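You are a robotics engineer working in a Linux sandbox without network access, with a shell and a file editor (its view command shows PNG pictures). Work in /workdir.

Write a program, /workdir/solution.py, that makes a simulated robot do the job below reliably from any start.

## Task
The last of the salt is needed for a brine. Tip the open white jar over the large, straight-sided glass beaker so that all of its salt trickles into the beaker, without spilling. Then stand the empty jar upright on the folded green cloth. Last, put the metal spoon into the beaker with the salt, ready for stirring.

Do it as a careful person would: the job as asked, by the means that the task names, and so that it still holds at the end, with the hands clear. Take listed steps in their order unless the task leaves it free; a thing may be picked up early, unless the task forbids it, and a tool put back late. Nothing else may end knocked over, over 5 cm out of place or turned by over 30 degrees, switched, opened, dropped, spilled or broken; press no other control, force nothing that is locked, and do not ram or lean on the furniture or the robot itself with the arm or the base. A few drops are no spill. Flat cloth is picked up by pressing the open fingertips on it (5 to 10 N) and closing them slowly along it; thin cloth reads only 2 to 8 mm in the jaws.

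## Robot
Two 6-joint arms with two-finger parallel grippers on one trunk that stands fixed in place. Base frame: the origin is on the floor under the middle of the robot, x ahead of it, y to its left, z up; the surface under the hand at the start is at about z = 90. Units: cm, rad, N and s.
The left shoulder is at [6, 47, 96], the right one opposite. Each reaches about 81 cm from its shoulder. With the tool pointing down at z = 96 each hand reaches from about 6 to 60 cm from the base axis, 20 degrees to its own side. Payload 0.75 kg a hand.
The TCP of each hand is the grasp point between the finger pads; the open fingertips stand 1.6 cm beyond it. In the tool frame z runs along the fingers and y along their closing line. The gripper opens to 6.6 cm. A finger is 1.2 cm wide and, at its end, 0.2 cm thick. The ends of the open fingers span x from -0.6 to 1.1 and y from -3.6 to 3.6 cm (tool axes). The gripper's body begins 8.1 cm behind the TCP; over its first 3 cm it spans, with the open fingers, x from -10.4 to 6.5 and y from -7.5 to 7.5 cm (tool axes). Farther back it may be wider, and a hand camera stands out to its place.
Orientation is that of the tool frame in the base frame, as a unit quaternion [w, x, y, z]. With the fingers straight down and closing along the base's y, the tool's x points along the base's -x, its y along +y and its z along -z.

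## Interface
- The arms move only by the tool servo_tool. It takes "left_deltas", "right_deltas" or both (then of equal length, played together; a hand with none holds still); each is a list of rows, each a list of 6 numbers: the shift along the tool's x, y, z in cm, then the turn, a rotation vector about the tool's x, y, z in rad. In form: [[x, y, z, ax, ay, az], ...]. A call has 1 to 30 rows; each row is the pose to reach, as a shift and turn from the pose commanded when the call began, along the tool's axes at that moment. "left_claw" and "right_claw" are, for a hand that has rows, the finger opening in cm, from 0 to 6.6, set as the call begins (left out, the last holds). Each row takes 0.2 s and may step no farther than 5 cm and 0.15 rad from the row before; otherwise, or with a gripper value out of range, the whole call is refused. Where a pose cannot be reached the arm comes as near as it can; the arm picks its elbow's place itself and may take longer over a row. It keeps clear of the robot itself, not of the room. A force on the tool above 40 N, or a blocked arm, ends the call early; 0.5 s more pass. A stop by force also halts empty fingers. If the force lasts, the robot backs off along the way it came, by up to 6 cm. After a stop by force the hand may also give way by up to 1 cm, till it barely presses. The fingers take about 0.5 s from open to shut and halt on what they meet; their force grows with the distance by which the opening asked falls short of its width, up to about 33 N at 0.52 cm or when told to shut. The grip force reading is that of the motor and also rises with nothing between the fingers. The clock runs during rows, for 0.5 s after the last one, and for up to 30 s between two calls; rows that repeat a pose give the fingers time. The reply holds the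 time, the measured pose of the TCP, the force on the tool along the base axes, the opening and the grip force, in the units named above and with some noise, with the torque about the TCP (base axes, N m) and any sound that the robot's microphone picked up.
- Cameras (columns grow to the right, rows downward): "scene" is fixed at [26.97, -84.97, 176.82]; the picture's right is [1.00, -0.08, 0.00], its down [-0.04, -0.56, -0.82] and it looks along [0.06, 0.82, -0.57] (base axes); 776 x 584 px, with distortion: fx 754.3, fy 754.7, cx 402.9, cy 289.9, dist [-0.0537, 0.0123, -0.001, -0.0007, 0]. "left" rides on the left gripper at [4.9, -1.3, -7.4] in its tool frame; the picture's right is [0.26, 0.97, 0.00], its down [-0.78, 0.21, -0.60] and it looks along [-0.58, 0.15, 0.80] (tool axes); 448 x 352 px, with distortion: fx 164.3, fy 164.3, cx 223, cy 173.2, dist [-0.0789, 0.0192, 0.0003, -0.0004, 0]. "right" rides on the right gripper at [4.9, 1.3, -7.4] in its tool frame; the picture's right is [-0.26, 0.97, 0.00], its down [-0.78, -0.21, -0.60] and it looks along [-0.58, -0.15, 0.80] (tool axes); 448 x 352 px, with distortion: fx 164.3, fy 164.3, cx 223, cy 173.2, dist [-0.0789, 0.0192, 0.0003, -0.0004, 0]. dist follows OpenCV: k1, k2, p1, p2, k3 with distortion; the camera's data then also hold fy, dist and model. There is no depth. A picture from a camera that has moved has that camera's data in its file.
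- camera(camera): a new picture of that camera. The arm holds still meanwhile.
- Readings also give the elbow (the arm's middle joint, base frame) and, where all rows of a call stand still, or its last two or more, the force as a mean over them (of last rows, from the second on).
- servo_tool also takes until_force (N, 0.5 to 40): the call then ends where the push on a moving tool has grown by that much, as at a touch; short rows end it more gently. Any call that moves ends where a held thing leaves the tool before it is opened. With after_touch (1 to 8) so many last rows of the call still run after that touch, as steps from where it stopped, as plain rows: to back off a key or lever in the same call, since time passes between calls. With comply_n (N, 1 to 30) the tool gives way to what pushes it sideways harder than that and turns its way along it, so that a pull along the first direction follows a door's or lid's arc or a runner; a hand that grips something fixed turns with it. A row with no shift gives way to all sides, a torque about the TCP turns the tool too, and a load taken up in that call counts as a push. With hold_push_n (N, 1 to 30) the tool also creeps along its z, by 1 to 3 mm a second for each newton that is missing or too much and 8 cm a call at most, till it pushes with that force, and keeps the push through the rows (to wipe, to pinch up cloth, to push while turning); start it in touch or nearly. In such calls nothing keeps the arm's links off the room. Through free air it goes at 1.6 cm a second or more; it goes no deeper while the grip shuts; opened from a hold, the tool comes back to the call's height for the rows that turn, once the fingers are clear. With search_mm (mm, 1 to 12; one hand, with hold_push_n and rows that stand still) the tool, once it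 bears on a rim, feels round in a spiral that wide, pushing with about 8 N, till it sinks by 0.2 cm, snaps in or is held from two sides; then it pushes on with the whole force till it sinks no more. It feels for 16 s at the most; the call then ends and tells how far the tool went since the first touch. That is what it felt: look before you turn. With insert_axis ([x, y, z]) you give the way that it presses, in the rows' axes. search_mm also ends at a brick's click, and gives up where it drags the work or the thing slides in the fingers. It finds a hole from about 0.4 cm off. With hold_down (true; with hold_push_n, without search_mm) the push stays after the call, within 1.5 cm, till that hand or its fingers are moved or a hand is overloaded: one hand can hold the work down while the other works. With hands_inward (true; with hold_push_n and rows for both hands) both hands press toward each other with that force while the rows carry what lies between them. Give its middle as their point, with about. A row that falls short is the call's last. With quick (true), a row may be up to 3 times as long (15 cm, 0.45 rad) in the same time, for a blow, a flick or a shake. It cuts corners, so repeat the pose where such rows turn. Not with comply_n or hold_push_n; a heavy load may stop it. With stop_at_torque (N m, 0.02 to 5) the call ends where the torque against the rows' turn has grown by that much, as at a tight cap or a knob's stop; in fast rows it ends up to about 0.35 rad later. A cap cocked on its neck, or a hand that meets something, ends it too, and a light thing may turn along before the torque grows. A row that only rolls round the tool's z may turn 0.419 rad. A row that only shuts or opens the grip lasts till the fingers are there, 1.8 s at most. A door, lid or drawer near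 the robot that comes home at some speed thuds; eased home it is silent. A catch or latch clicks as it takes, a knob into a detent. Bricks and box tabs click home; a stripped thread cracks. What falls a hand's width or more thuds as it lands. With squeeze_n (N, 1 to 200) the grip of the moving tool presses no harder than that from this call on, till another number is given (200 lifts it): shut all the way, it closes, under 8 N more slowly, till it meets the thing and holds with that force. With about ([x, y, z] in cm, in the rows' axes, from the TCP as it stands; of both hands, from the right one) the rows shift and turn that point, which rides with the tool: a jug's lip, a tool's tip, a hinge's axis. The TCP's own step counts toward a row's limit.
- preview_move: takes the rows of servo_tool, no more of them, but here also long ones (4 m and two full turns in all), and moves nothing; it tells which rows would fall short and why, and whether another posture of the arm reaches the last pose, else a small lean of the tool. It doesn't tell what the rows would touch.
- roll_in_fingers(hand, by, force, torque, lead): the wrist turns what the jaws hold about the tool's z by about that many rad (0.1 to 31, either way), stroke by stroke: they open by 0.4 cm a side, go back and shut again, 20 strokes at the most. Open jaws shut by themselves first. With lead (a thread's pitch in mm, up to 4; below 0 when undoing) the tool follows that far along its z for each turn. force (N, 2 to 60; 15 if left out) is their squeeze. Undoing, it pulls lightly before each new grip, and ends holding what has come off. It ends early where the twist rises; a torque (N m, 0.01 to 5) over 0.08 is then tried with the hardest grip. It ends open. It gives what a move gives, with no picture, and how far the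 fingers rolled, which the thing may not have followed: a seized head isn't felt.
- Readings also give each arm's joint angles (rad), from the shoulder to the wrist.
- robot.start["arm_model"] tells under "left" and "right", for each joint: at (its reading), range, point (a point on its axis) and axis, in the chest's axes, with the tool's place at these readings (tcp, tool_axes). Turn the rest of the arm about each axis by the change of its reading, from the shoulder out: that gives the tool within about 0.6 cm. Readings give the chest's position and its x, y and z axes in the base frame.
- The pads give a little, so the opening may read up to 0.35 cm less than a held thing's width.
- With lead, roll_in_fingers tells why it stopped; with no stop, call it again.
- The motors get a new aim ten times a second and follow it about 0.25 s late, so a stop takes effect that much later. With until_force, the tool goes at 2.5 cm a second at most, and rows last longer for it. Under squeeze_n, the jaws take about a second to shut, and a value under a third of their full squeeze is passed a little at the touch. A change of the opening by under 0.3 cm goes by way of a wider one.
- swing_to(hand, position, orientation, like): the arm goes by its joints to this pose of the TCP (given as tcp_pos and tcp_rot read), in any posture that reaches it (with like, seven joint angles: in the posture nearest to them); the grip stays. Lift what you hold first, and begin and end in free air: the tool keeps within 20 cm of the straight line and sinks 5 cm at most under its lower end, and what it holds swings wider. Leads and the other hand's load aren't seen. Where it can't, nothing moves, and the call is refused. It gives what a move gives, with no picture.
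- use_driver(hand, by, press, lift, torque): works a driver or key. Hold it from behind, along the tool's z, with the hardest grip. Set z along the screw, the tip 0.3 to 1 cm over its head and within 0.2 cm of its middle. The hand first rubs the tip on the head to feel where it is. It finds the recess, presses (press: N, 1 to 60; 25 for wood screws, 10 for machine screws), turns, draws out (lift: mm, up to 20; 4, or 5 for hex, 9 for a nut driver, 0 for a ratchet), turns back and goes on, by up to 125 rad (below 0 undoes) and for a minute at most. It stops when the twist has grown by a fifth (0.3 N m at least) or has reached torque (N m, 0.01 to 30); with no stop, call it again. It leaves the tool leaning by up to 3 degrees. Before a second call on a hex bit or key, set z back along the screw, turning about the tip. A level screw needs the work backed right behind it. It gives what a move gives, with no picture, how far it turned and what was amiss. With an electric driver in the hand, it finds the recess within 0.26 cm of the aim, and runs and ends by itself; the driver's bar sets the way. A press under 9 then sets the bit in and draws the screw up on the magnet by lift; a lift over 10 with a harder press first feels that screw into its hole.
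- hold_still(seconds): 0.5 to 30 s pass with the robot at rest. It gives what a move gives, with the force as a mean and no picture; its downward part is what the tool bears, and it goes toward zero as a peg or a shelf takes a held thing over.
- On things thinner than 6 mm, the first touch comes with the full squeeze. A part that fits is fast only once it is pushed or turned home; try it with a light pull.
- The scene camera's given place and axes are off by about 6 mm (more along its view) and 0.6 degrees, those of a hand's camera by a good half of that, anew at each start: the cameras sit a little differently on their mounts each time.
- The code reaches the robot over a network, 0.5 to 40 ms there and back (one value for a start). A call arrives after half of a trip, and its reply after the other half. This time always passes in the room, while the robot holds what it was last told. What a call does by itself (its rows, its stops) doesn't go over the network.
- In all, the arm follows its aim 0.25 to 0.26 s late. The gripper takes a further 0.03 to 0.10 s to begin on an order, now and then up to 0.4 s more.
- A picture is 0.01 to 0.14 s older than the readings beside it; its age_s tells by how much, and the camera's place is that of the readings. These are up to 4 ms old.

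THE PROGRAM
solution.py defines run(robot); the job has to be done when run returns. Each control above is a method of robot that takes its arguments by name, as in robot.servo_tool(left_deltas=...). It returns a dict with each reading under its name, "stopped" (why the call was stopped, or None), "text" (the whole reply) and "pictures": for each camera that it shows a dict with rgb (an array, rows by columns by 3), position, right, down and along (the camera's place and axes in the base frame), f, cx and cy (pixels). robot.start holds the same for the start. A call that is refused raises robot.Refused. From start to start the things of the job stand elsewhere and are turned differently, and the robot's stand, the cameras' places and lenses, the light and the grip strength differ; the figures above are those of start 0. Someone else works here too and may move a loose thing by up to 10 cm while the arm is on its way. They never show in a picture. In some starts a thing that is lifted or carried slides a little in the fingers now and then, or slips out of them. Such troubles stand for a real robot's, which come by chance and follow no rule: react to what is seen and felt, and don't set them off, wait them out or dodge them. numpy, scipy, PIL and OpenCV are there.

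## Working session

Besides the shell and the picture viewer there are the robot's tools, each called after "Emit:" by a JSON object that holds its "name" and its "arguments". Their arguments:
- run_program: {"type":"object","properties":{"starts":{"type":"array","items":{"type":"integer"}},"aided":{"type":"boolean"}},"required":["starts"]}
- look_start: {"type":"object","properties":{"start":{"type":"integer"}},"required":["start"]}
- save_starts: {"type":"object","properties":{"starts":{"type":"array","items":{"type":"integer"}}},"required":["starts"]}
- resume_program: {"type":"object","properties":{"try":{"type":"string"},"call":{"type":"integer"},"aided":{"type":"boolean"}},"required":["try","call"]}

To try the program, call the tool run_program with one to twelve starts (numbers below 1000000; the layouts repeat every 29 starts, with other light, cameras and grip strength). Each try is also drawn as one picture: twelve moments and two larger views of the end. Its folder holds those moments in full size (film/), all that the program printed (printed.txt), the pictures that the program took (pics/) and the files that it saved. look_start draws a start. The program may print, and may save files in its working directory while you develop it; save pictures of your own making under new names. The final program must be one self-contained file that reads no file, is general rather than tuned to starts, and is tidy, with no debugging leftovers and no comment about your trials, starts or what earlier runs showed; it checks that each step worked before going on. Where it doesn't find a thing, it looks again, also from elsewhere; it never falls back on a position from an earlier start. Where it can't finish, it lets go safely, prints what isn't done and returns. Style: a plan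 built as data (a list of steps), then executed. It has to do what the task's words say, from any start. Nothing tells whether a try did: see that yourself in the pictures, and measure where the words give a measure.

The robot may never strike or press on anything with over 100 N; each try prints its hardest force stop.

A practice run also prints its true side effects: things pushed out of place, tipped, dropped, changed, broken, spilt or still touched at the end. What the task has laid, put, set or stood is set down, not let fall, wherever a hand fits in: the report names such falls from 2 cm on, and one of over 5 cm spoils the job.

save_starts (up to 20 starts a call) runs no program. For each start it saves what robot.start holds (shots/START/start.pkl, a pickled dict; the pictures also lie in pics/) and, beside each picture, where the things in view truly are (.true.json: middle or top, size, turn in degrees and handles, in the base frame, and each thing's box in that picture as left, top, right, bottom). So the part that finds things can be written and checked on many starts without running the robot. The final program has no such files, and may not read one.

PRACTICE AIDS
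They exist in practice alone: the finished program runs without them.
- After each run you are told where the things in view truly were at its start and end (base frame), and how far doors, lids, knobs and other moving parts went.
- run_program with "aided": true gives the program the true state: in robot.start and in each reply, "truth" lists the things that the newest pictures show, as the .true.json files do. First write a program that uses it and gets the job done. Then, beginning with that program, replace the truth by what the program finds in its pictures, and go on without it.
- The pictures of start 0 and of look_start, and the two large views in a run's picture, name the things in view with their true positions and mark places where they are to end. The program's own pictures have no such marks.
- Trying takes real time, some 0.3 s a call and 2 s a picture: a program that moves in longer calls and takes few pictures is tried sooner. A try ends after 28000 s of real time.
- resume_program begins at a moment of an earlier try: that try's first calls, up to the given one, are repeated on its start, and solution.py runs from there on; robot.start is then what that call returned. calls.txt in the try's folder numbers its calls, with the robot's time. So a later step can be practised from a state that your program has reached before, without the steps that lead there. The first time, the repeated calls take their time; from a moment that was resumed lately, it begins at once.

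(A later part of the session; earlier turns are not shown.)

```bash
cd /workdir && cat src/7_job.py
```

```text
# ---------------------------------------------------------------- the job

# Where the left hand looks first: target, yaw and pitch in degrees, distance.
SURVEY = [((42, 28, 92), -5, 70, 36), ((44, 2, 94), -35, 55, 40), ((45, -10, 96), -95, 48, 42)]
# Further ways to look at a place: change of yaw and pitch in degrees, distance.
SECOND_LOOKS = [(0, 60, 24), (45, 75, 26), (-45, 50, 22)]
SEARCH_LOOKS = [(spot, 0, 70, 30) for spot in [(40, -12), (40, 8), (54, -6), (36, -24), (56, 18), (42, 36)]]
GRIP_WIDTHS = {"jar": (5.4, 6.45), "spoon": (0.2, 1.4)}
# The pour halts for a look between these stages: first and last of TILTS, turn per row.
POUR_STAGES = [(0, 5, 0.1), (5, 10, 0.04), (10, 15, 0.03)]
REGRIP_COST = 12
GRAINY = 2.2


class Job:
    def __init__(self, robot):
        self.link = Link(robot)
        self.arms = self.left, self.right = Arm(self.link, "left"), Arm(self.link, "right")
        self.bench = Bench(self.link, {arm.side: arm for arm in self.arms})
        (_, self.jar, self.beaker, self.spoon), self.cloth = self.bench.things, self.bench.cloth
        self.tipped = self.dipped = False
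        self.busy, self.attempts = None, Counter()

    def other(self, arm):
        return self.right if arm is self.left else self.left

    def nearest_free_arm(self, place):
        return min(self.arms, key=lambda arm: (len(arm.load), length(place - SHOULDER[arm.side])))

    def fixtures(self, arm, *without):
        """The obstacles for a hand that works down at the bench while the other one keeps away."""
        return self.bench.obstacles(arm, BENCH - 4, [self.other(arm), *without])

    # ---- looking

    def watch(self, arm, target, pitch, far, aside=0.0, keep_off=()):
        """Bring a hand's camera to where it sees the target; tells whether it could."""
        target = np.array(target, float)
        there = [thing for thing in self.bench.things if thing.standing and length(level(thing.origin - target)) < 2]
        poses = viewpoints(target, bearing(target - SHOULDER[arm.side]) + aside * DEG, pitch * DEG, far,
                           self.bench.obstacles(arm, 0, there, known_only=True))
        obstacles = self.bench.obstacles(arm)
        try:
            arm.begin(*poses, obstacles + list(keep_off), obstacles)
        except NoRoute:
            return False
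        return True

    def look_until(self, found, looks, wanted=(), doubt=0.8):
        """Look from here, then in each of the given ways, until found() is true."""
        self.bench.look(wanted=wanted, doubt=doubt)
        for place, aside, pitch, far in looks:
            if found():
                return True
            target = at_height(place, BENCH + 3)
            if self.watch(self.nearest_free_arm(target), target, pitch, far, aside):
                self.bench.look(wanted=wanted, doubt=doubt)
        return bool(found())

    def find(self, thing, doubt=0.8):
        """Unless the last look showed a thing, seek it about its last place, then anywhere on the bench."""
        if thing.seen or (thing.origin is not None
                          and self.look_until(lambda: thing.seen, around(thing.origin), [thing], doubt)):
            return
        thing.forget()
        if not self.look_until(lambda: thing.seen, SEARCH_LOOKS, [thing], doubt):
            raise Trouble(f"the {thing.name} is nowhere to be seen")

    def make_way(self, arm, *postures):
        """Have the other hand keep an eye on the beaker, clear of this arm's postures to come."""
        keep_off = [tube(self.beaker.origin + 25 * UP, -99, 15), *itertools.chain(*map(arm.as_obstacles, postures))]
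        any(self.watch(self.other(arm), self.beaker.origin - 4 * UP, 42, far, 0, keep_off) for far in (30, 50))

    def survey(self):
        bench, wanted = self.bench, [self.bench.balance, self.jar, self.beaker]
        views = [] if any(thing.standing for thing in wanted) else bench.views
        for target, yaw, pitch, far in SURVEY:
            if self.watch(self.left, target, pitch, far, yaw - bearing(target - SHOULDER["left"]) / DEG):
                views.append(bench.snap("left"))
        bench.look([], wanted, 1.5, views)
        for thing in wanted:
            if not thing.standing:
                self.find(thing, 1.5)
        self.watch(self.left, self.jar.origin - 2 * UP, 55, 20)
        self.watch(self.right, self.beaker.origin - 5 * UP, 65, 28, 30)
        bench.look(["left", "right"], doubt=1.5)
        if self.cloth.origin is None:
            self.find(self.cloth)

    def knows_bench(self):
        return all(thing.standing for thing in self.bench.things[:3]) and self.cloth.origin is not None

    # ---- holding

    def grip(self, arm, thing, origin, lift):
        """Shut the jaws on a thing that is between them, lift it and see how it sits."""
        arm.set_jaws(0)
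        if not GRIP_WIDTHS[thing.name][0] < arm.width < GRIP_WIDTHS[thing.name][1]:
            raise Trouble(f"the jaws shut to {arm.width} cm, which doesn't fit the {thing.name}")
        tcp, axes = arm.pose
        thing.holder, thing.mark, thing.in_tool = arm, None, ((origin - tcp) @ axes * [1, 0, 1], axes.T @ thing.frame)
        arm.load = load_balls(thing.kind, *thing.in_tool)
        arm.glide(tcp + lift * UP)
        self.inspect(thing)

    def inspect(self, thing):
        """Make sure that a thing is still in the fingers, and see how it sits and where the beaker is."""
        if slipped(thing):
            raise Trouble(f"the {thing.name} has slipped out of the fingers")
        self.bench.look(wanted=[self.beaker])

    def lose_hold(self, thing):
        tcp, axes = thing.holder.pose
        origin, frame = tcp + axes @ thing.in_tool[0], axes @ thing.in_tool[1]
        thing.height = thing.kind.height + CLOTH_HEIGHT * (length(level(origin - self.cloth.origin)) < CLOTH_HALF)
        thing.origin, thing.frame = at_height(origin, thing.height), turn(2, bearing(frame[:, 0]))
        thing.holder.load = np.zeros((0, 4))
        thing.holder, thing.seen = None, []
        self.dipped = thing is self.spoon and length(level(origin - self.beaker.origin)) < RIM_RADIUS

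    def release(self, thing):
        self.lose_hold(thing)
        self.back_off()

    def back_off(self):
        """Open the hand that is at work and draw it back and up."""
        arm, opening = self.busy
        arm.set_jaws(opening)
        back = -unit(arm.pose[1][:, 2] + 0.12 * UP)
        arm.glide(arm.pose[0] + 3 * back + 0.3 * UP)
        self.busy = None
        arm.glide(arm.pose[0] + 4.5 * back + 2.5 * UP, pace=2)
        if opening < OPEN:
            arm.set_jaws(OPEN)

    def free_places(self, thing, step, turns, ends):
        """Places on the bench with room for a held thing, which reaches to these ends, and what each costs."""
        choice = grid(*(np.arange(low, high, step) for low, high in WORK_AREA), np.arange(turns) * 2 * np.pi / turns)
        origins, frames = at_height(choice, BENCH), turn(2, choice[:, 2])
        taken = self.bench.footprints([*self.bench.things, *self.bench.patches])
        room = np.min([leeway(origins + end * frames[..., 0], taken) for end in ends], 0) - thing.kind.radius
        cost = 0.15 * length(level(origins - thing.origin)) + np.maximum(5 - room, 0)
        return origins[room > 2.5], frames[room > 2.5], cost[room > 2.5]

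    # ---- the jar

    def neck_grips(self, arm, top):
        return from_all_sides(arm, top, partial(neck_grip, top), APPROACH + [(0, 3)])

    def set_downs(self, spot):
        return from_all_sides(self.jar.holder, spot, partial(standing, spot, self.jar.in_tool),
                              [(0, 3)] + APPROACH[::-1])

    def best_pour(self, arm, in_tool):
        """The cost of the best way for an arm to pour, its style, the hand's heading and the joint path."""
        rim, aside = self.beaker.origin, np.arange(-90, 91, 5) * DEG
        yaws = bearing(rim - SHOULDER[arm.side]) + aside
        best = np.inf, None, None, []
        for style in grid([1, -1], np.array([30, 20, 10, 0]) * DEG, [0, 0.6, 1.2]):
            cost = 25 * (30 * DEG - style[1]) + 10 * style[2]
            if cost < best[0]:
                poses = turned_about(rim, yaws, *pouring(in_tool, *style))
                way = arm.best(*poses, cost + 2 * np.abs(aside), self.fixtures(arm, self.beaker, self.jar))
                if way.cost < best[0]:
                    best = way.cost, style, yaws[way.number], way.path
        return best

    def take_jar_to_pour(self):
        """The arm on the cloth's side pours, unless the other one can do it much better."""
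        def cost(arm):
            return self.best_pour(arm, JAR_IN_TOOL)[0] + REGRIP_COST * (arm is not self.cloth_side())
        self.hold_jar(min(self.arms, key=cost))

    def take_jar_to_stand(self):
        self.hold_jar(self.cloth_side())

    def cloth_side(self):
        return self.left if self.cloth.origin[1] > -5 else self.right

    def hold_jar(self, arm):
        """Get the jar firmly into this hand, by way of the bench if it is held otherwise or out of reach."""
        jar = self.jar
        if jar.holder:
            self.inspect(jar)
        else:
            self.find(jar)
            way = arm.best(*self.neck_grips(arm, jar.origin)[1], self.fixtures(arm, jar))
            self.pick_up_jar(arm if len(way.path) else self.other(arm))
        if jar.holder is not arm or not held_firmly(jar):
            self.put_jar_aside(arm)
            self.find(jar)
            self.pick_up_jar(arm)

    def pick_up_jar(self, arm):
        jar, top = self.jar, self.jar.origin
        yaws, poses = self.neck_grips(arm, top)
        self.make_way(arm, *arm.best(*poses, self.fixtures(arm, jar)).path)
        if arm.width < OPEN - 0.1:
            arm.set_jaws(OPEN)
        yaw = yaws[arm.begin(*poses, self.bench.obstacles(arm, BENCH - 1, [jar]), self.bench.obstacles(arm))]
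        top = self.jar_before_hand(arm, top, ("scene", "left", "right"))
        self.busy = arm, OPEN
        for stage, slack in zip(APPROACH[1:], [(0.25, 0.1, 0.5), (0.2, 0.25, 0.3)]):
            for _ in range(5):
                arm.settle(arm.glide(*neck_grip(top, yaw, *stage)), 0.13)
                top = self.jar_before_hand(arm, top, [arm.side])
                tcp, axes = neck_grip(top, yaw, *stage)
                if np.all(np.abs((tcp - arm.pose[0]) @ axes) < slack):
                    break
            else:
                raise Trouble("the fingers don't line up with the jar's neck")
        self.grip(arm, jar, top, 3.5)

    def jar_before_hand(self, arm, expected, cameras):
        """The jar's top as the hand that is to take it sees it."""
        beaker = self.beaker.origin
        self.bench.look(cameras, [self.jar])
        tops = [seen.origin for seen in self.jar.seen if seen.view.camera == arm.side]
        if not tops or length(tops[0] - expected) > 2:
            raise Trouble("the jar is no longer where it was")
        if length(self.beaker.origin - beaker) > 2:
            raise Trouble("the beaker is no longer where it was")
        return tops[0]

    def pour(self):
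        arm, jar, beaker = self.jar.holder, self.jar, self.beaker
        self.find(beaker)
        planned = beaker.origin
        _, style, yaw, path = self.best_pour(arm, jar.in_tool)
        if not len(path):
            raise Trouble("the arm has no clear way to tip the jar over the beaker")
        if arm.room(path, self.other(arm).as_obstacles()).min() < AMPLE_ROOM:
            self.make_way(arm, *path[::5])
        arm.travel(path[0], self.bench.obstacles(arm), jar.in_tool[1][:, 2])
        way_back = []
        try:
            for first, last, turn_pace in POUR_STAGES:
                self.inspect(jar)
                if length(beaker.origin - planned) > 1.5 or not (beaker.seen or first):
                    raise Trouble("the beaker is no longer under the jar")
                if not (first or held_firmly(jar)):
                    raise Trouble("the jar has slid in the fingers")
                poses = turned_about(beaker.origin, yaw, *pouring(jar.in_tool, *style))
                path = arm.joint_path(*poses)[first:last + 1]
                arm.settle(path[0], 0.5)
                arm.follow(path[1:], 1.5, turn_pace)
                way_back = [*path[::-1], *way_back]
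            self.link.call("hold_still", seconds=3)
            self.tipped = True
        finally:
            if way_back and not slipped(jar):
                arm.follow(way_back, 1.5)

    def salt_is_in_beaker(self):
        def heap_shows():
            floor = at_height(self.beaker.origin, BENCH + 1.5)
            return any((speckle(view, floor, 2) or 0) > GRAINY for view in self.bench.views)
        return self.tipped and self.look_until(heap_shows, around(self.beaker.origin), [self.beaker])

    def set_jar_down(self, spot, under=None):
        """Stand the held jar on a spot of the bench, or of what is to lie under it."""
        arm, jar, bench = self.jar.holder, self.jar, self.bench
        yaws, poses = self.set_downs(spot)
        path = arm.best(*poses, self.fixtures(arm)).path
        if len(path) and arm.room(path, self.other(arm).as_obstacles()).min() < AMPLE_ROOM:
            self.make_way(arm, *path)
        yaw = yaws[arm.begin(*poses, bench.obstacles(arm, BENCH - 4), bench.obstacles(arm),
                             None if self.tipped else jar.in_tool[1][:, 2])]
        beaker = self.beaker.origin
        self.inspect(jar)
        if length(self.beaker.origin - beaker) > 2 or under and length(under.origin - spot) > 3.2:
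            raise Trouble("the beaker or the cloth is no longer where it was")
        arm.touch_down(*standing(spot, jar.in_tool, yaw))
        self.release(jar)

    def put_jar_aside(self, taker):
        """Stand the jar on the nearest free place from which the taker can pick it up."""
        if not self.spoon.standing:
            with contextlib.suppress(Trouble):
                self.find(self.spoon)
        arm, best = self.jar.holder, (np.inf, None)
        spots, _, costs = self.free_places(self.jar, 3, 1, [0])
        for k in np.argsort(costs):
            if costs[k] < best[0] - 6:
                taking = self.neck_grips(taker, spots[k] + JAR_HEIGHT * UP)[1]
                cost = (costs[k] + arm.best(*self.set_downs(spots[k])[1], self.fixtures(arm)).cost
                        + taker.best(*taking, self.fixtures(taker)).cost)
                best = (cost, spots[k]) if cost < best[0] else best
        if best[1] is None:
            raise Trouble("there is no free place for the jar")
        self.set_jar_down(best[1])

    def stand_jar(self):
        self.find(self.cloth)
        arm, shifts = self.jar.holder, grid([0, -1.5, 1.5], [0, -1.5, 1.5], [0])
        shift = min(shifts, key=lambda shift: 3 * length(shift) + arm.best(
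            *self.set_downs(self.cloth.origin + shift)[1], self.fixtures(arm)).cost)
        self.set_jar_down(self.cloth.origin + shift, self.cloth)

    def jar_is_on_cloth(self):
        if self.jar.holder:
            return False
        self.find(self.jar)
        self.find(self.cloth)
        return length(level(self.jar.origin - self.cloth.origin)) < CLOTH_HALF - JAR_RADIUS + 0.5

    def jar_is_empty(self):
        """Look into the standing jar from above."""
        if not self.jar_is_on_cloth():
            return False
        for far in (20, 15):
            self.watch(self.cloth_side(), self.jar.origin - 3 * UP, 103, far)
            self.bench.look([self.cloth_side().side], [self.jar])
            view = self.bench.views[0]
            view.sight[:] = 300
            graininess = speckle(view, self.jar.seen[0].origin, 1.6) if self.jar.seen else None
            if graininess is not None:
                return graininess < GRAINY
        raise Trouble("the inside of the jar can't be seen")

    # ---- the spoon

    def dips(self, in_tool):
        """Runs of tool poses that lower a spoon, held so, into the beaker, and what each costs."""
        origins, frames, cost = spoon_dips(self.beaker.origin)
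        return *tool_for(origins, frames, in_tool), cost

    def best_dip(self, arm, in_tool):
        return arm.best(*self.dips(in_tool), self.fixtures(arm), laden_hand(SPOON, in_tool))

    def spoon_grips(self):
        """Each arm's grips on the spoon, the best first, with what it costs to get it into the beaker from there."""
        grips = [(cost + min(self.best_dip(arm, in_tool).cost, 3 * REGRIP_COST), arm, in_tool)
                 for arm in self.arms for in_tool, cost in END_GRIPS]
        grips.sort(key=lambda grip: grip[0])
        return grips + [(cost + grips[0][0] + REGRIP_COST, arm, in_tool)
                        for arm in self.arms for in_tool, cost in MIDDLE_GRIPS]

    def take_spoon(self):
        """Get the spoon into a hand that can put it in. If it lies badly for that, it is first laid down anew."""
        spoon = self.spoon
        if spoon.holder:
            self.inspect(spoon)
        else:
            self.pick_up_spoon()
        if not len(self.best_dip(spoon.holder, spoon.in_tool).path):
            self.lay_spoon_down()
            self.pick_up_spoon()

    def pick_up_spoon(self):
        spoon, hand = self.spoon, hand_balls(SPOON_OPENING)
        self.find(spoon)
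        choices = []
        for cost, arm, in_tool in self.spoon_grips():
            cost = np.array([cost + 3 * self.attempts[arm, id(in_tool)]])
            way = arm.best(*lying(spoon.origin, spoon.frame, in_tool), cost, self.fixtures(arm), hand)
            choices.append((way, arm, in_tool))
        way, arm, in_tool = min(choices, key=lambda choice: choice[0].cost)
        if not len(way.path):
            raise Trouble("no arm can take the spoon as it lies")
        self.make_way(arm, *way.path, *self.best_dip(arm, in_tool).path[::4])
        arm.set_jaws(SPOON_OPENING)
        arm.travel(way.path[0], self.bench.obstacles(arm))
        planned, beaker = tool_for(spoon.origin, spoon.frame, in_tool)[0], self.beaker.origin
        self.bench.look(wanted=[spoon])
        tcp, axes = tool_for(spoon.origin, spoon.frame, in_tool)
        if not spoon.seen or length(tcp - planned) > 1.5 or length(self.beaker.origin - beaker) > 1.5:
            raise Trouble("the spoon or the beaker is no longer where it was")
        self.busy = arm, SPOON_OPENING
        self.attempts[arm, id(in_tool)] += 1
        pressed = arm.touch_down(tcp, axes)
        arm.set_jaws(1.6)
        arm.glide(pressed - abs(axes[2, 1]) * UP, axes, 0.5, press=True)
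        self.grip(arm, spoon, spoon.origin, 4)

    def lay_spoon_down(self):
        """Lay the held spoon on a free place, turned so that it can be taken well by its end."""
        arm, spoon, hand = self.spoon.holder, self.spoon, hand_balls(SPOON_OPENING)
        origins, frames, cost = self.free_places(spoon, 5, 12, [-SPOON_HALF, 0, SPOON_HALF])
        retaking = np.full(len(cost), 5.0 * REGRIP_COST)
        for price, taker, in_tool in self.spoon_grips()[:6]:
            poses = lying(origins, frames, in_tool)
            for way in taker.rate(*poses, np.full(len(cost), price), self.fixtures(taker), hand):
                retaking[way.number] = min(retaking[way.number], way.cost)
        poses = *lying(origins, frames, spoon.in_tool), cost + retaking
        self.make_way(arm, *arm.best(*poses, self.fixtures(arm)).path)
        number = arm.begin(*poses, self.bench.obstacles(arm, BENCH - 4), self.bench.obstacles(arm))
        self.inspect(spoon)
        arm.touch_down(*tool_for(origins[number], frames[number], spoon.in_tool))
        self.release(spoon)

    def dip_spoon(self):
        arm, spoon, beaker, bench = self.spoon.holder, self.spoon, self.beaker, self.bench
        self.find(beaker)
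        number = arm.begin(*self.dips(spoon.in_tool), bench.obstacles(arm, BENCH - 4), bench.obstacles(arm),
                           balls=laden_hand(SPOON, spoon.in_tool))
        self.inspect(spoon)
        tcp, axes, _ = self.dips(spoon.in_tool)
        if not beaker.seen or length(tcp[number, 0] - arm.pose[0]) > 2.5:
            raise Trouble("the spoon is no longer over the beaker")
        path = arm.joint_path(tcp[number], axes[number])
        if arm.room(path, self.fixtures(arm), laden_hand(SPOON, spoon.in_tool)).min() < LEAST_ROOM / 2:
            raise Trouble("the spoon has turned in the fingers")
        arm.follow(path[0])
        arm.settle(path[0], 0.25)
        arm.follow(path[1:], 0.9)
        self.release(spoon)
        self.watch(arm, beaker.origin - 3 * UP, 50, 24, (bearing(axes[number, 0, :, 2]) - arm.q[0]) / DEG)

    def spoon_is_in_beaker(self):
        def handle_shows():
            return any(leaning_handle(view, self.beaker.origin) > 0.65 for view in self.bench.views)
        return (self.dipped and not self.spoon.holder
                and self.look_until(handle_shows, around(self.beaker.origin), [self.beaker]))

    # ---- ending

    def clear_hands(self):
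        for arm in self.arms:
            self.watch(arm, self.beaker.origin, 55, 36, keep_off=[tube(self.jar.origin + 12 * UP, -99, 14)])

    def hands_are_clear(self):
        things = [tube(thing.origin + 4 * UP, -99, 6) for thing in (self.jar, self.beaker)]
        return all(arm.room(arm.q, things) > 6 for arm in self.arms)

    def recover(self):
        """Get into a state from which a step can begin anew."""
        self.cloth.seen = False
        for thing in self.bench.things:
            thing.seen = []
            if thing.holder and slipped(thing):
                self.lose_hold(thing)
        if self.busy and not len(self.busy[0].load):
            with contextlib.suppress(Trouble):
                self.back_off()
            self.busy = None

    def carry_out(self, step):
        """Run a step's actions until its check holds; tells whether it does in the end."""
        for tries_left in range(step.tries, -1, -1):
            try:
                if step.check(self):
                    return True
                for action in step.actions if tries_left else ():
                    action(self)
            except Trouble as trouble:
                print(f"To {step.goal}: {trouble}.")
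                self.recover()
        return False

    def let_go(self):
        if self.jar.holder:
            self.put_jar_aside(self.jar.holder)
        if self.spoon.holder:
            self.lay_spoon_down()

    def hands_are_empty(self):
        return not (self.jar.holder or self.spoon.holder)


def around(place):
    return [(place, *look) for look in SECOND_LOOKS]


def slipped(thing):
    return thing.holder.width < GRIP_WIDTHS[thing.name][0]


def held_firmly(jar):
    """Whether the fingertips still reach the middle of the neck, under the rim, with the jar not swung far."""
    top, frame = jar.in_tool[0], facing_frame(jar.in_tool[1][:, 2])
    depth, _, height = (FINGERTIP - top) @ frame
    return depth > 0.05 and height < -0.1 and abs(frame[2, 2] + np.sin(GRIP_PITCH)) < 0.3


Step = namedtuple("Step", "goal actions check tries")
PLAN = [
    Step("find the things on the bench", [Job.survey], Job.knows_bench, 2),
    Step("pour the salt into the beaker", [Job.take_jar_to_pour, Job.pour], Job.salt_is_in_beaker, 8),
    Step("stand the jar on the cloth", [Job.take_jar_to_stand, Job.stand_jar], Job.jar_is_on_cloth, 6),
    Step("leave no salt in the jar", [Job.take_jar_to_pour, Job.pour, Job.take_jar_to_stand, Job.stand_jar],
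         Job.jar_is_empty, 3),
    Step("put the spoon into the beaker", [Job.take_spoon, Job.dip_spoon], Job.spoon_is_in_beaker, 8),
    Step("take the hands away", [Job.clear_hands], Job.hands_are_clear, 2),
]
GIVE_UP = Step("set down what is held", [Job.let_go], Job.hands_are_empty, 3)


def run(robot):
    job = Job(robot)
    for number, step in enumerate(PLAN):
        if not job.carry_out(step):
            job.carry_out(GIVE_UP)
            print("Not done: " + "; ".join(left.goal for left in PLAN[number:]) + ".")
            return
    print("Done: the salt and the spoon are in the beaker, and the jar stands on the cloth.")
```

```bash
cd /workdir && cat src/5_things.py
```

```text
# ---------------------------------------------------------------- finding things

JAR_SKIN = [(3.1, 0), (3.2, 0.8), (3.35, 1.5), (3.55, 2.3), (4, 3.1), (4, 4.3), (4, 5.6), (4, 7), (3.9, 8.3)]

# vagueness: error of the outline; good: quality that proves a fit; step: of the search; detail: pixels needed per cm.
Kind = namedtuple("Kind", "name shape height radius vagueness good step detail turns area")
BALANCE = Kind("balance", balance_outline, BENCH, 10, 0.4, 0.5, 1.0, 1.5, 1, ((32, 68), (-58, -12)))
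JAR = Kind("jar", jar_outline, BENCH + JAR_HEIGHT, JAR_RADIUS, 0.08, 0.6, 0.6, 2.5, 1, WORK_AREA)
BEAKER = Kind("beaker", beaker_outline, BENCH + BEAKER_HEIGHT, BEAKER_RADIUS, 0.15, 0.45, 0.6, 2.5, 1, WORK_AREA)
SPOON = Kind("spoon", spoon_outline, BENCH, 0.5, 0.25, 0.5, 0.75, 3.3, 48, WORK_AREA)


def drum(top, frame, circles, count=16):
    """Points on circles (radius, depth under the top) round the z axis of a frame."""
    around = heading(np.arange(count) * 2 * np.pi / count)
    return top + np.vstack([radius * around - depth * UP for radius, depth in circles]) @ frame.T


def weight(fits):
    """How much several views together speak for a thing being where they were fitted."""
    return sum(max(seen.quality - 0.3, -0.1) * seen.share for seen in fits)


def fused(fits, height):
    """The place at a known height on which several fits agree best."""
    weights = [np.linalg.inv(3 * seen.covariance + 0.03 * np.eye(3)) for seen in fits] + [np.diag(1e4 * UP)]
    places = [seen.origin for seen in fits] + [height * UP]
    return np.linalg.solve(sum(weights), sum(w @ place for w, place in zip(weights, places)))


def gleams(spoon):
    """Whether a fitted spoon's bowl has the strong light and shade of polished steel."""
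    bowl = drum(SPOON_BOWL[3] * [1, 0, 1], np.diag([1.5, 1, 1]), grid([0.3, 0.6, 0.9, 1.2], [0]), 12)
    points, view = spoon.origin + bowl @ spoon.frame.T, spoon.view
    shown = view.sees(points)
    return shown.mean() > 0.6 and np.std(sample(view.grey, view.project(points[shown]))) > 0.13


class Thing:
    """Something that is known by its outline: where it is, who holds it, how it was last seen."""

    def __init__(self, kind):
        self.kind, self.name, self.height = kind, kind.name, kind.height
        self.origin, self.frame, self.mark = None, np.eye(3), None
        self.holder, self.in_tool = None, None
        self.seen = []

    @property
    def standing(self):
        return self.mark is not None

    def forget(self):
        self.mark, self.height = None, self.kind.height

    def fits(self, views, origin, frame, doubt):
        spread = np.array([1, 1, 1, 0.008, 0.008, 0.1 if self.kind.turns > 1 else 0.005])
        fits = [fit_near(view, self.kind.shape, origin, frame, doubt, spread) for view in views
                if length(origin - view.position) < view.focal / self.kind.detail
                and view.trace(self.kind.shape(origin, frame, view.position))[3].mean() > 0.25]
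        return [seen for seen in fits if seen.share > 0.3]

    def proven_by(self, fits):
        return any(seen.quality > self.kind.good + max(0.8 - seen.share, 0) / 2 and seen.share > 0.5 for seen in fits)

    def newly_proven_by(self, fits):
        """A new place needs more: so thin a thing as the spoon has to be seen from nearby, and to gleam."""
        if self.kind is not SPOON:
            return self.proven_by(fits) and weight(fits) > 0.28
        near = [seen for seen in fits if length(seen.origin - seen.view.position) < 38]
        return self.proven_by(near) and weight(fits) > 0.28 and any(map(gleams, fits))

    def likely_places(self, views, area, doubt, others):
        """The few poses in an area at which the views together show most of the outline."""
        step, frames = self.kind.step, turn(2, np.arange(self.kind.turns) * 2 * np.pi / self.kind.turns)
        xs, ys = (np.arange(low, high, step) for low, high in area)
        origins = at_height(grid(xs, ys), self.height)
        free = leeway(at_height(origins, BENCH), others) > self.kind.radius - 0.7
        total = np.zeros((len(frames), len(origins)))
        for view in views:
            score = np.zeros_like(total)
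            wanted = maximum_filter(view.sees(origins).reshape(len(xs), -1), int(8 / step)).ravel()
            wanted &= free & (length(origins - view.position) < view.focal / self.kind.detail)
            for k, frame in enumerate(frames if wanted.any() else []):
                points, tangents, kinds, shown = self.kind.shape(origins[wanted], frame, view.position)
                sparse = Outline(points[..., ::2, :], tangents[..., ::2, :], kinds[::2], shown[..., ::2])
                support, share = likeness(view, sparse, step / 3)
                score[k, wanted] = support - 0.15 * share
            wide = 1 + 2 * int(0.6 * doubt / step)
            total += 0.2 * score + maximum_filter(score.reshape(-1, len(xs), len(ys)), (1, wide, wide)).reshape(total.shape)
        places = []
        while len(places) < 4 and total.max() > 0.05:
            k, i = np.unravel_index(total.argmax(), total.shape)
            places.append((origins[i], frames[k]))
            total[np.ix_(frames[:, :, 0] @ frames[k, :, 0] > 0.9, length(origins - origins[i]) < 2.5)] = 0
        return places

    def locate(self, views, doubt, wanted, others):
        """Fits of the thing: at its old place or, if it isn't there, where it is now."""
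        fits = self.fits(views, self.origin, self.frame, doubt) if self.standing else []
        plain = any(seen.quality > self.kind.good + 0.12 and seen.share > 0.7 for seen in fits)
        areas = []
        if self.origin is not None and not plain and (wanted or any(seen.share > 0.6 for seen in fits)):
            areas.append(self.origin[:2, None] + [-13, 13])
        for area in areas + [self.kind.area] * (wanted and not self.standing):
            rivals = [self.fits(views, *place, doubt) for place in self.likely_places(views, area, doubt, others)]
            rival = max(filter(self.newly_proven_by, rivals), key=weight, default=[])
            if rival and weight(rival) > weight(fits) + 0.1:
                fits = rival
                break
        return [seen for seen in fits if seen.quality > self.kind.good - 0.05] if self.proven_by(fits) else []


class Patch:
    """Something flat that is known by its colour."""

    def __init__(self, name, channel, radius, height):
        self.name, self.channel, self.radius, self.height = name, channel, radius, height
        self.origin, self.seen = None, False

    def forget(self):
        self.seen = False

    def locate(self, views):
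        xs, ys = (np.arange(low - 8, high + 8, 0.5) for low, high in WORK_AREA)
        points = at_height(grid(xs, ys), BENCH + 0.4 * self.height)
        say = np.array([view.sees(points) * np.maximum(unit(view.position - points)[:, 2] - 0.25, 0) ** 2
                        for view in views])
        tinted = np.array([sample(view.tint(self.channel), view.project(points)) > 0.2 for view in views])
        votes = (say * (2.0 * tinted - 1)).sum(0) / (say.sum(0) + 1e-6)
        disc = cv2.getStructuringElement(cv2.MORPH_ELLIPSE, (int(4 * self.radius) + 1,) * 2)
        cover = cv2.filter2D(votes.reshape(len(xs), -1), -1, disc / disc.sum(), borderType=cv2.BORDER_CONSTANT).ravel()
        self.seen = cover.max() > 0.4
        if self.seen:
            self.origin = at_height(points[cover > cover.max() - 0.05].mean(0), BENCH + self.height)


def leeway(points, obstacles):
    return np.min([np.full(points.shape[:-1], 99.0)] + [distance(points) for distance in obstacles], 0)


def speckle(view, middle, radius):
    """How grainy a level disc looks, as salt does, in units of the picture's own noise; None if it is hidden."""
    points = drum(middle, np.eye(3), grid(np.linspace(0.3, 1, 6) * radius, [0]), 24)
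    shown = view.sees(points)
    if shown.mean() < 0.6 or length(middle - view.position) > view.focal / 3.8:
        return None
    detail = np.abs(view.grey - blurred(view.grey, 1.5))
    return np.median(sample(detail, view.project(points[shown]))) / (np.median(detail) + 0.004)


def leaning_handle(view, rim):
    """How plainly a near view from above shows a thin bar that leans out over the beaker's rim (up to 1)."""
    eye = view.position - rim
    if length(eye) > 32 or unit(eye)[2] < 0.4:
        return 0.0
    choice = grid(*[np.arange(-2.4, 2.5, 0.3)] * 2, [-5], np.arange(0, 360, 3) * DEG)
    foot, rest = rim + choice[:, None, :3], rim + 3.7 * heading(choice[:, None, 3])
    bars = foot + np.linspace(0, 1.25, 11)[:, None] * (rest - foot)
    pixels = view.project(bars)
    off = 0.65 * view.focal / length(eye) * across(pixels[:, -1:] - pixels[:, :1])
    left, middle, right = (sample(view.grey, pixels + k * off) for k in (-1, 0, 1))
    ridge = np.abs(middle - (left + right) / 2) - np.abs(left - right) / 2
    return (np.clip(ridge / 0.25, 0, 1) * view.sees(bars)).mean(1).max()


class Bench:
    """What the robot knows of the bench. Every look brings all of it up to date."""

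    def __init__(self, link, arms):
        self.link, self.arms = link, arms
        self.things = self.balance, self.jar, self.beaker, self.spoon = list(map(Thing, (BALANCE, JAR, BEAKER, SPOON)))
        self.patches = self.cloth, self.lid = Patch("cloth", 1, 9, CLOTH_HEIGHT), Patch("lid", 0, 3, LID_HEIGHT)
        views = {camera: View(camera, picture) for camera, picture in link.reply["pictures"].items()}
        self.calibration = Calibration(arms, views)
        self.views = [self.take_in(view) for view in views.values()]

    def snap(self, camera):
        return self.take_in(View(camera, self.link.picture(camera)))

    def take_in(self, view):
        self.calibration.register(view)
        for side, arm in self.arms.items():
            if side == view.camera:
                tcp, axes = arm.pose
                for part, sign in itertools.product((BLADE_TIP + BLADE_ROOT, KNUCKLE), (1, -1)):
                    view.hide_behind(tcp + finger(part, arm.width, sign) @ axes.T, 0)
            else:
                view.hide_behind_balls(*body_balls(side, arm.q, hand_balls(arm.width)))
        if not any(thing.holder and thing.holder.side == view.camera for thing in self.things):
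            self.calibration.add_lines(view)
        return view

    def look(self, cameras=("scene", "left", "right"), wanted=(), doubt=0.8, earlier=()):
        """Take pictures and place the things in them; doubt is how far off the calibration may still be."""
        views = self.views = list(earlier) + [self.snap(camera) for camera in cameras]
        self.calibration.adjust(views, rough=doubt > 1)
        for thing in self.things:
            thing.seen = []
            if thing.holder:
                self.place_held(thing)
            elif thing in wanted or thing.standing and (thing is not self.balance or doubt > 1):
                self.place_standing(thing, doubt, thing in wanted)
            self.hide_behind(thing)
            if thing is self.jar:
                self.place_patches()
        self.calibration.adjust(views, rough=doubt > 1)
        for thing in self.things:
            if thing.standing:
                thing.origin = at_height(self.calibration.values[thing.mark:], thing.height)

    def place_standing(self, thing, doubt, wanted):
        others = self.footprints(self.things[:self.things.index(thing)] + [self.cloth] * (thing is self.spoon))
        thing.seen = thing.locate(self.views, doubt, wanted, others)
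        if thing.seen:
            origin = fused(thing.seen, thing.height)
            if not thing.standing or length(origin - thing.origin) > 1.5 * doubt:
                thing.origin, thing.mark = origin, self.calibration.new_mark(origin)
            if thing.kind.turns > 1:
                thing.frame = turn(2, bearing(sum(seen.frame[:, 0] * weight([seen]) for seen in thing.seen)))
            for seen in thing.seen:
                self.calibration.add_sighting(thing.mark, thing.height, thing.kind.vagueness, seen)

    def place_patches(self):
        for patch in self.patches:
            patch.locate(self.views)
        for view in self.views:
            view.hide_colours()

    def place_held(self, thing):
        """See how a held thing sits now: it may have slid, or swung about the fingertips."""
        (tcp, axes), (origin, frame) = thing.holder.pose, thing.in_tool
        own = [view for view in self.views if view.camera == thing.holder.side]
        slides = np.eye(3)[::2] if thing is self.jar else 2 * frame.T[:1]
        for shift, swing in ((1.5, 0.45), (0.4, 0.08), (0.12, 0.03)) if own else ():
            moves = grid(*[np.linspace(-shift, shift, 9)] * len(slides), np.linspace(-swing, swing, 15))
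            swings = turn(1, moves[:, -1])
            origins, frames = FINGERTIP + moves[:, :-1] @ slides + swings @ (origin - FINGERTIP), swings @ frame
            score = -0.02 * np.hypot(length(moves), 4 * moves[:, -1])
            for view in self.views if shift > 1 else own:
                outline = thing.kind.shape(tcp + origins @ axes.T, axes @ frames, view.position)
                support, share = likeness(view, outline, shift / 10 if view in own else 0.3)
                score += (support - 0.15 * share) * (1 if view in own else 0.5)
            best = score.argmax()
            origin, frame = origins[best], frames[best]
        if own and support[best] > (thing.kind.good - 0.1) * max(share[best], 0.35):
            thing.in_tool = origin, frame
        thing.origin, thing.frame = tcp + axes @ thing.in_tool[0], axes @ thing.in_tool[1]
        thing.holder.load = load_balls(thing.kind, *thing.in_tool)

    def hide_behind(self, thing):
        for view in self.views:
            if thing is self.balance and thing.standing:
                for low, high in BALANCE_BOXES[:-1]:
                    view.hide_behind(thing.origin + grid(*zip(low, high)))
            if thing is self.jar and (thing.standing or thing.holder):
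                view.hide_behind(drum(thing.origin, thing.frame, JAR_SKIN[::4], 10))

    def footprints(self, things):
        """What those of the things that are on the bench take up of it. The bench ends in front of the balance."""
        found = []
        for thing in things:
            if thing in self.patches:
                found += [tube(thing.origin, -99, 1.25 * thing.radius)] if thing.origin is not None else []
            elif thing.standing and thing is self.balance:
                low, high = thing.origin + BALANCE_BOXES.min((0, 1)), thing.origin + BALANCE_BOXES.max((0, 1))
                found += [box(level(low), high), box((0, -99, 0), (low[0] - 1, 99, 200))]
            elif thing.standing and thing is self.spoon:
                found.append(rod(*(thing.origin + end * thing.frame[:, 0] for end in (-6, 6)), 1.5))
            elif thing.standing:
                found.append(tube(thing.origin, -99, thing.kind.radius))
        return found

    def obstacles(self, arm, floor=BENCH + CLOTH_HEIGHT, without=(), known_only=False):
        """All that an arm has to keep off, with wherever things not yet found may be. The floor covers flat ones."""
        found = [ground(floor), box((-60, 60, 102), (150, 90, 250)), box((62, -90, 138), (150, 90, 250))]
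        for other in self.arms.values():
            if other is not arm and other not in without:
                found += other.as_obstacles()
        if self.balance.standing:
            found += [box(*(self.balance.origin + corners)) for corners in BALANCE_BOXES]
        elif not known_only:
            found.append(box((30, -90, 0), (150, -10, 130)))
        for thing, inner, outer in ((self.jar, -9, JAR_RADIUS), (self.beaker, BEAKER_RADIUS - 0.2, RIM_RADIUS + 0.3)):
            if thing.standing and thing not in without:
                found.append(tube(thing.origin, inner, outer))
            elif not (thing.standing or thing.holder or known_only):
                found.append(box((24, -90, 0), (150, 90, thing.height)))
        return found


def load_balls(kind, origin, frame):
    """Balls that stand for a held jar or spoon."""
    if kind is JAR:
        return as_balls(drum(origin, frame, JAR_SKIN))
    edge = np.vstack([SPOON_HANDLE, SPOON_BOWL])
    return as_balls(origin + np.vstack([edge, edge * [1, -1, 1], [(4.8, 0, 0)]]) @ frame.T)
```

```bash
cd /workdir && cat dev/mock.py m.sh b.sh o.sh dev/rec.py dev/t.py dev/sh.py
```

```text
# kinematic stand-in for the simulator: tests planning logic only
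import sys,json,io; exec(open('dev/off.py').read())
def truth(s):
    T={}
    for c in ('scene','left','right'): T.update({x['name']:x for x in json.load(open(f'shots/{s}/pics/000_{c}.true.json'))['things']})
    g=lambda n,z:at_height(T[n]['centre'],z)
    return dict(jar=g('salt jar',JAR.height),beaker=g('large beaker',BEAKER.height),cloth=g('folded cleaning cloth',92.),spoon=g('sample spoon',90.),balance=g('analytical balance',90.),yaw=T['sample spoon']['yaw']*DEG)
def free(W):
    sp=W['spoon']+np.linspace(-7,7,8)[:,None]*heading(W['yaw']); bal=box(W['balance']+[-18.3,-10.2,-50],W['balance']+[18.3,10.2,50])
    d=lambda a,b:length(level(a-b)).min()
    return (d(W['jar'],W['beaker'])>9.5 and d(W['jar'],sp)>5.5 and d(W['beaker'],sp)>5.5 and bal(sp).min()>2 and bal(W['jar'])>5 and bal(W['beaker'])>5.3
        and min(d(W['cloth'],W[k]) for k in('jar','beaker'))>14 and d(W['cloth'],sp)>11 and sp[:,0].min()>23.5 and min(W['jar'][0],W['beaker'][0])>27 and W['cloth'][0]>30 and W['cloth'][1]<52)
class Robot:
    class Refused(Exception): pass
    def __init__(s,start,W):
        s.start=dict(pickle.load(open(f'shots/{start}/start.pkl','rb'))); s.W=W; s.r=dict(s.start); s.t=0; s.calls=0
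        s.aim={k:np.delete(s.r[k+'_joint angles'],2)*JOINT_SIGN[k] for k in SHOULDER}; s.held={}
    def done(s,k,qs):
        qs=np.reshape(qs,(-1,6)); s.aim[k]=qs[-1]; s.r=dict(s.r); s.calls+=1; a=s.job.left if k=='left' else s.job.right
        q=np.delete(s.r[k+'_joint angles'],2)*JOINT_SIGN[k]
        for x,sg,fr in zip(qs,*a.softness(qs)): q=np.clip(q,x+sg-a.trim-fr,x+sg-a.trim+fr)
        o,f=forward(k,q); n=s.held.get(k); P=hand_balls(s.r[k+'_width'])[:,:3]
        if n: P=np.vstack([P,load_balls(JAR if n[0]=='jar' else SPOON,*n[1:])[:,:3]])
        pen=90+2*(length(level(o-s.W['cloth']))<8)-(o+P@f.T)[:,2].min()
        if pen>0: q=inverse(k,o+pen*UP,f,np.sign(q[4]))
        s.r[k+'_joint angles']=np.insert(q*JOINT_SIGN[k],2,0); s.r.update(stopped=None,text='',time_s=round(s.t,1)); return s.r
    def swing_to(s,hand,position,orientation,like): s.t+=1.5; return s.done(hand,np.delete(like,2)*JOINT_SIGN[hand])
    def hold_still(s,seconds): s.t+=seconds; return s.r
    def servo_tool(s,**a):
        k='left' if 'left_deltas' in a else 'right'; rows=np.array(a[k+'_deltas']); o,f=forward(k,s.aim[k]); W=s.W
        q=inverse(k,o+rows[:,:3]@f.T,f@rotation(rows[:,3:]),np.sign(s.aim[k][4])); assert np.isfinite(q).all(); s.t+=.2*len(rows)+.5
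        r=s.done(k,q)
        if k+'_claw' in a:
            w=a[k+'_claw']; o,f=forward(k,np.delete(r[k+'_joint angles'],2)*JOINT_SIGN[k])
            if w==0:
                if length(o-W['jar'])<2.5: w=6.1; s.held[k]=('jar',(W['jar']-o)@f,f.T)
                elif length(o-W['spoon'])<7: w=.7; s.held[k]=('spoon',(W['spoon']-o)@f,f.T@turn(2,W['yaw']))
            elif k in s.held:
                n,p,fr=s.held.pop(k); p=o+f@p
                if n=='jar': W[n]=at_height(p,JAR.height+2*(length(level(p-W['cloth']))<8))
                elif p[2]>94: W['in']=True; W[n]=p
                else: W[n]=at_height(p,90); W['yaw']=bearing((f@fr)[:,0])
            r[k+'_width']=w
        return r
def _init(b,link,arms):
    b.link,b.arms=link,arms; b.things=b.balance,b.jar,b.beaker,b.spoon=list(map(Thing,(BALANCE,JAR,BEAKER,SPOON))); b.patches=b.cloth,b.lid=Patch('cloth',1,9,2),Patch('lid',0,3,1.5); b.views=[]
def _look(b,cameras=(),wanted=(),doubt=.8,earlier=()):
    W=b.link.robot.W; b.cloth.origin,b.cloth.seen=W['cloth'],True
    class V: sight=np.zeros(3); camera='left'
    class U: camera='right'
    b.views=[V]
    for th in b.things:
        if th.holder:
            tcp,axes=th.holder.pose; th.origin,th.frame=tcp+axes@th.in_tool[0],axes@th.in_tool[1]
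        elif (th in wanted or th.standing) and not(th is b.spoon and W.get('in')):
            th.origin,th.mark=W[th.name],1
            if th is b.spoon: th.frame=turn(2,W['yaw'])
        else: continue
        th.seen=[] if th.holder else [Fit(x,th.origin,th.frame,np.eye(3),1,1) for x in(V,U)]
Bench.__init__=_init; Bench.look=_look; Bench.snap=lambda *a:None
Job.salt_is_in_beaker=lambda j:j.tipped
speckle=lambda *a:0.5; leaning_handle=lambda *a:1
LOG=[]
def note(cls,name,fmt):
    f=getattr(cls,name)
    def g(s,*a,**k):
        t=time.process_time(); r=f(s,*a,**k); LOG.append(fmt(s,r,a)); return r
    setattr(cls,name,g)
def _g(j,r,a):
    it=a[1].in_tool
    return f'{a[0].side[0]}{a[1].name[0].upper()}'+(f' {((FINGERTIP-it[0])@it[1])[0]:.1f}/{np.arcsin(it[1][2,0])/DEG:.0f}/{np.arcsin(it[1][2,1])/DEG:.0f} dip{j.best_dip(a[0],it).cost:.0f}' if a[1].name=='spoon' else '')
note(Job,'grip',_g)
note(Job,'pour',lambda j,r,a:(lambda b:f'P{b[0]:.0f}:{b[1][1]/DEG:.0f}/{b[1][2]}')(j.best_pour(j.jar.holder,j.jar.in_tool)))
_ji=Job.__init__
def _jinit(j,robot): _ji(j,robot); robot.job=j
Job.__init__=_jinit
PLAN=[Step(p.goal,[getattr(Job,a.__name__) for a in p.actions],getattr(Job,p.check.__name__),min(p.tries,3)) for p in PLAN]
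def trial(s,seed=None,which=None):
    W=truth(s); what=''
    if seed is not None:
        rng=np.random.default_rng(seed*100+s); k=which or rng.choice(['jar','beaker','spoon','cloth'])
        for _ in range(300):
            V=dict(W); V[k]=W[k]+rng.uniform(4,10)*heading(rng.uniform(0,7))
            if k=='spoon': V['yaw']=W['yaw']+rng.uniform(-.5,.5)
            if free(V): W=V; what=f'{k}->{V[k][:2].round(0)}'; break
    R=Robot(s,W); LOG.clear(); out=io.StringIO(); t=time.process_time()
    with contextlib.redirect_stdout(out): run(R)
    txt=out.getvalue().strip().split('\n')
    return R,txt,f"{s} {seed} {what} t{R.t:.0f} cpu{time.process_time()-t:.0f} {' '.join(LOG[:7])} {sorted(set(x.split(': ',1)[-1][:60] for x in txt[:-1]))} {txt[-1][:8]}"
if __name__=='__main__':
    for s in eval(sys.argv[1]):
        for seed in eval(sys.argv[2]) if len(sys.argv)>2 else [None]:
            R,txt,line=trial(s,seed,sys.argv[3] if len(sys.argv)>3 else None)
            if len(txt)>1 or not txt[-1].startswith('Done'): print(line,flush=True)
#!/bin/bash
export OMP_NUM_THREADS=1 OPENBLAS_NUM_THREADS=1; cd /workdir
timeout 570 python3 dev/mock.py "list($1)[::2]" ${2:+"$2"} $3 > /tmp/a.txt 2>&1 & timeout 570 python3 dev/mock.py "list($1)[1::2]" ${2:+"$2"} $3 > /tmp/b.txt 2>&1; wait; cat /tmp/a.txt /tmp/b.txt | sed 's/  */ /g; s/ None//'
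#!/bin/bash
cd /workdir; if [ "$1" = final ]; then cat src/*.py > solution.py; else cat src/*.py dev/rec.py > solution.py; fi; python3 -c "import solution"; rm -rf __pycache__
#!/bin/bash
# o.sh run [from-pattern]: the log without rivals
sed -n "/${2:-.}/,\$p" /workdir/runs/$1/out.txt | grep -v '^     rival' | sed 's/  */ /g; s/ q \[.*//; s/\[ /[/g; s/ \]/]/g' | cut -c1-230


# ---- recorder (development only)
import pickle,time,traceback
np.set_printoptions(suppress=True,precision=2,linewidth=220)
_N={'jar':'salt jar','beaker':'large beaker','spoon':'sample spoon','balance':'analytical balance'}; _T={}; _F=[None]; _K=[0]
def pr(*a): print(*a,file=_F[0],flush=True)
def _wrap(cls,name,before=None,after=None):
    f=getattr(cls,name)
    def g(self,*a,**k):
        if before: before(self,*a,**k)
        t=time.process_time(); r=f(self,*a,**k)
        if after: after(self,r,time.process_time()-t,*a,**k)
        return r
    g.__name__=name; setattr(cls,name,g)
def _look(b,r,t,*a,**k):
    o=f' look #{_K[0]} {"".join(v.camera[0] for v in b.views)} {t:.1f}s'
    for th in b.things[1:]:
        if th.origin is None: continue
        T=_T.get(_N[th.name]); mid=th.origin+th.frame[:,2]*{'jar':-4.15,'beaker':-5.5,'spoon':.7}[th.name]
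        o+=f' | {th.name[0].upper()}{th.mark or ""} {(mid-T["centre"] if T else mid).round(1)} '+' '.join(f'{s.view.camera[0]}{s.quality:.2f}' for s in th.seen)
        if th.holder: o+=f' held {th.in_tool[0] if th.name=="jar" else (FINGERTIP-th.in_tool[0])@th.in_tool[1]} {th.in_tool[1][:,2 if th.name=="jar" else 0]} w{th.holder.width}'
    T=_T.get('folded cleaning cloth'); pr(o,'| C',b.cloth.seen and (b.cloth.origin-(T['centre'] if T else 0))[:2].round(1),'L',b.lid.seen and b.lid.origin[:2].round())
_wrap(Bench,'look',None,_look)
_wrap(Arm,'follow',None,lambda a,r,t,p,*x,**k:pr('  ',a.side[0],a.link.reply['time_s'],a.pose[0].round(1),'err',a.pose[0]-forward(a.side,np.reshape(p,(-1,6))[-1])[0],'q',a.q))
_wrap(Arm,'set_jaws',None,lambda a,r,t,w:pr('   jaws',w,a.width,a.link.reply[a.side+'_finger_force']))
_wrap(Trouble,'__init__',lambda s,*a:pr('!!',*a))
for _n,_f in list(vars(Job).items()):
    if callable(_f) and _n not in('__init__','jar_before_hand','inspect','look_until','other','dips','carry_out','best_dip','best_pour','fixtures','neck_grips','set_downs','cloth_side','nearest_free_arm','free_places','spoon_grips'): _wrap(Job,_n,lambda s,*a,_n=_n,**k:pr('>',_n,*[getattr(x,'name',getattr(x,'side','')) for x in a]))
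PLAN=[Step(p.goal,[getattr(Job,a.__name__) for a in p.actions],getattr(Job,p.check.__name__),p.tries) for p in PLAN]
def _log(name,fmt):
    f=globals()[name]
    def g(*a): r=f(*a); pr('  ',name,fmt(a),None if r is None else round(float(r),2)); return r
    globals()[name]=g
_log('speckle',lambda a:a[0].camera); _log('leaning_handle',lambda a:a[0].camera)
_wrap(Job,'best_pour',None,lambda j,r,t,a,i:pr('   style',a.side,round(r[0],1),r[1]))
_wrap(Thing,'newly_proven_by',None,lambda th,r,t,f:f and pr('     rival',th.name,f[0].origin.round(1),r,round(weight(f),2),' '.join(f'{x.view.camera[0]}{x.quality:.2f}/{x.share:.1f}' for x in f)))
class _Rec:
    def __init__(s,robot): s.r=robot; s.start=robot.start; s.Refused=robot.Refused; s.log=[('start',{},robot.start)]; s.note(robot.start)
    def note(s,r): _T.update({t['name']:t for t in r.get('truth') or []})
    def __getattr__(s,n):
        def f(**k):
            _K[0]=len(s.log)
            try: r=getattr(s.r,n)(**k)
            except s.Refused as e: s.log.append((n,k,str(e))); raise
            s.log.append((n,k,r)); s.note(r); return r
        return f
_run=run
def run(robot):
    _F[0]=open('out.txt','w'); R=_Rec(robot)
    try: _run(R)
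    finally: pr('cpu',time.process_time()); pickle.dump(R.log,open('log.pkl','wb'))
import sys,traceback; __name__='x'; exec(open('dev/mock.py').read())
_i=Trouble.__init__; N=[0]
def ini(s,*a):
    _i(s,*a); N[0]+=1
    if N[0]<4: print(a,[f'{f.name}' for f in traceback.extract_stack()[4:-1]],J[0].right.q,J[0].right.pose[0],J[0].left.pose[0])
Trouble.__init__=ini; J=[0]; _j=Job.__init__
def ji(j,r): _j(j,r); J[0]=j
Job.__init__=ji
trial(16); N[0]=0; trial(13,1)
import sys,pickle; sys.path.insert(0,'dev'); from viz import *
log=pickle.load(open(sys.argv[1]+'/log.pkl','rb')); S=float(sys.argv[2]); ims=[]
for k in eval(sys.argv[4]):
    n,a,r=log[k]
    if n!='camera': continue
    p=r['pictures'][a['camera']]; im=p['rgb']
    if a['camera']=='scene':
        prev=[x[2] for x in log[:k] if isinstance(x[2],dict) and 'left_tcp_pos' in x[2]][-1]; side=sys.argv[5] if len(sys.argv)>5 else 'left'
        u=proj(p,np.array(prev[side+'_tcp_pos'])-[0,0,4]); l,t=int(np.clip(u[0]-112,0,776-224)),int(np.clip(u[1]-88,0,584-176)); im=cv2.resize(im[t:t+176,l:l+224],None,fx=2,fy=2,interpolation=cv2.INTER_CUBIC)
    im=cv2.resize(im,None,fx=S,fy=S,interpolation=cv2.INTER_CUBIC); cv2.putText(im,f'{k} {a["camera"]}',(4,im.shape[0]-6),0,.5,(255,255,0)); ims.append(im)
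tile(ims,int(sys.argv[3]),'pics/v.png')
```

```bash
cd /workdir && sed -i 's/J\[0\].left.pose\[0\])$/J[0].left.pose[0],file=sys.stderr)/' dev/t.py && OMP_NUM_THREADS=1 python3 dev/t.py; ./b.sh
```

```text
('the left arm finds no clear route',) ['jar_is_empty', 'watch', 'begin', 'travel', 'route'] [ 0.97 -0.14  1.72 -0.55  0.88  0.78] [ 37.81 -15.18 112.7 ] [ 36.41  35.83 103.29]
('the left arm finds no clear route',) ['jar_is_empty', 'watch', 'begin', 'travel', 'route'] [ 0.97 -0.14  1.72 -0.55  0.88  0.78] [ 37.81 -15.18 112.7 ] [ 36.41  35.83 103.29]
('the left arm finds no clear route',) ['jar_is_empty', 'watch', 'begin', 'travel', 'route'] [ 0.97 -0.14  1.72 -0.55  0.88  0.78] [ 37.81 -15.18 112.7 ] [ 36.41  35.83 103.29]
('the left arm finds no clear route',) ['jar_is_empty', 'watch', 'begin', 'travel', 'route'] [ 0.91 -0.69  2.16  0.    0.84 -0.  ] [ 24.48 -23.14 112.68] [ 34.17  29.19 103.29]
('the left arm finds no clear route',) ['jar_is_empty', 'watch', 'begin', 'travel', 'route'] [ 0.91 -0.69  2.16  0.    0.84 -0.  ] [ 24.48 -23.14 112.68] [ 34.17  29.19 103.29]
('the left arm finds no clear route',) ['jar_is_empty', 'watch', 'begin', 'travel', 'route'] [ 0.91 -0.69  2.16  0.    0.84 -0.  ] [ 24.48 -23.14 112.68] [ 34.17  29.19 103.29]
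```

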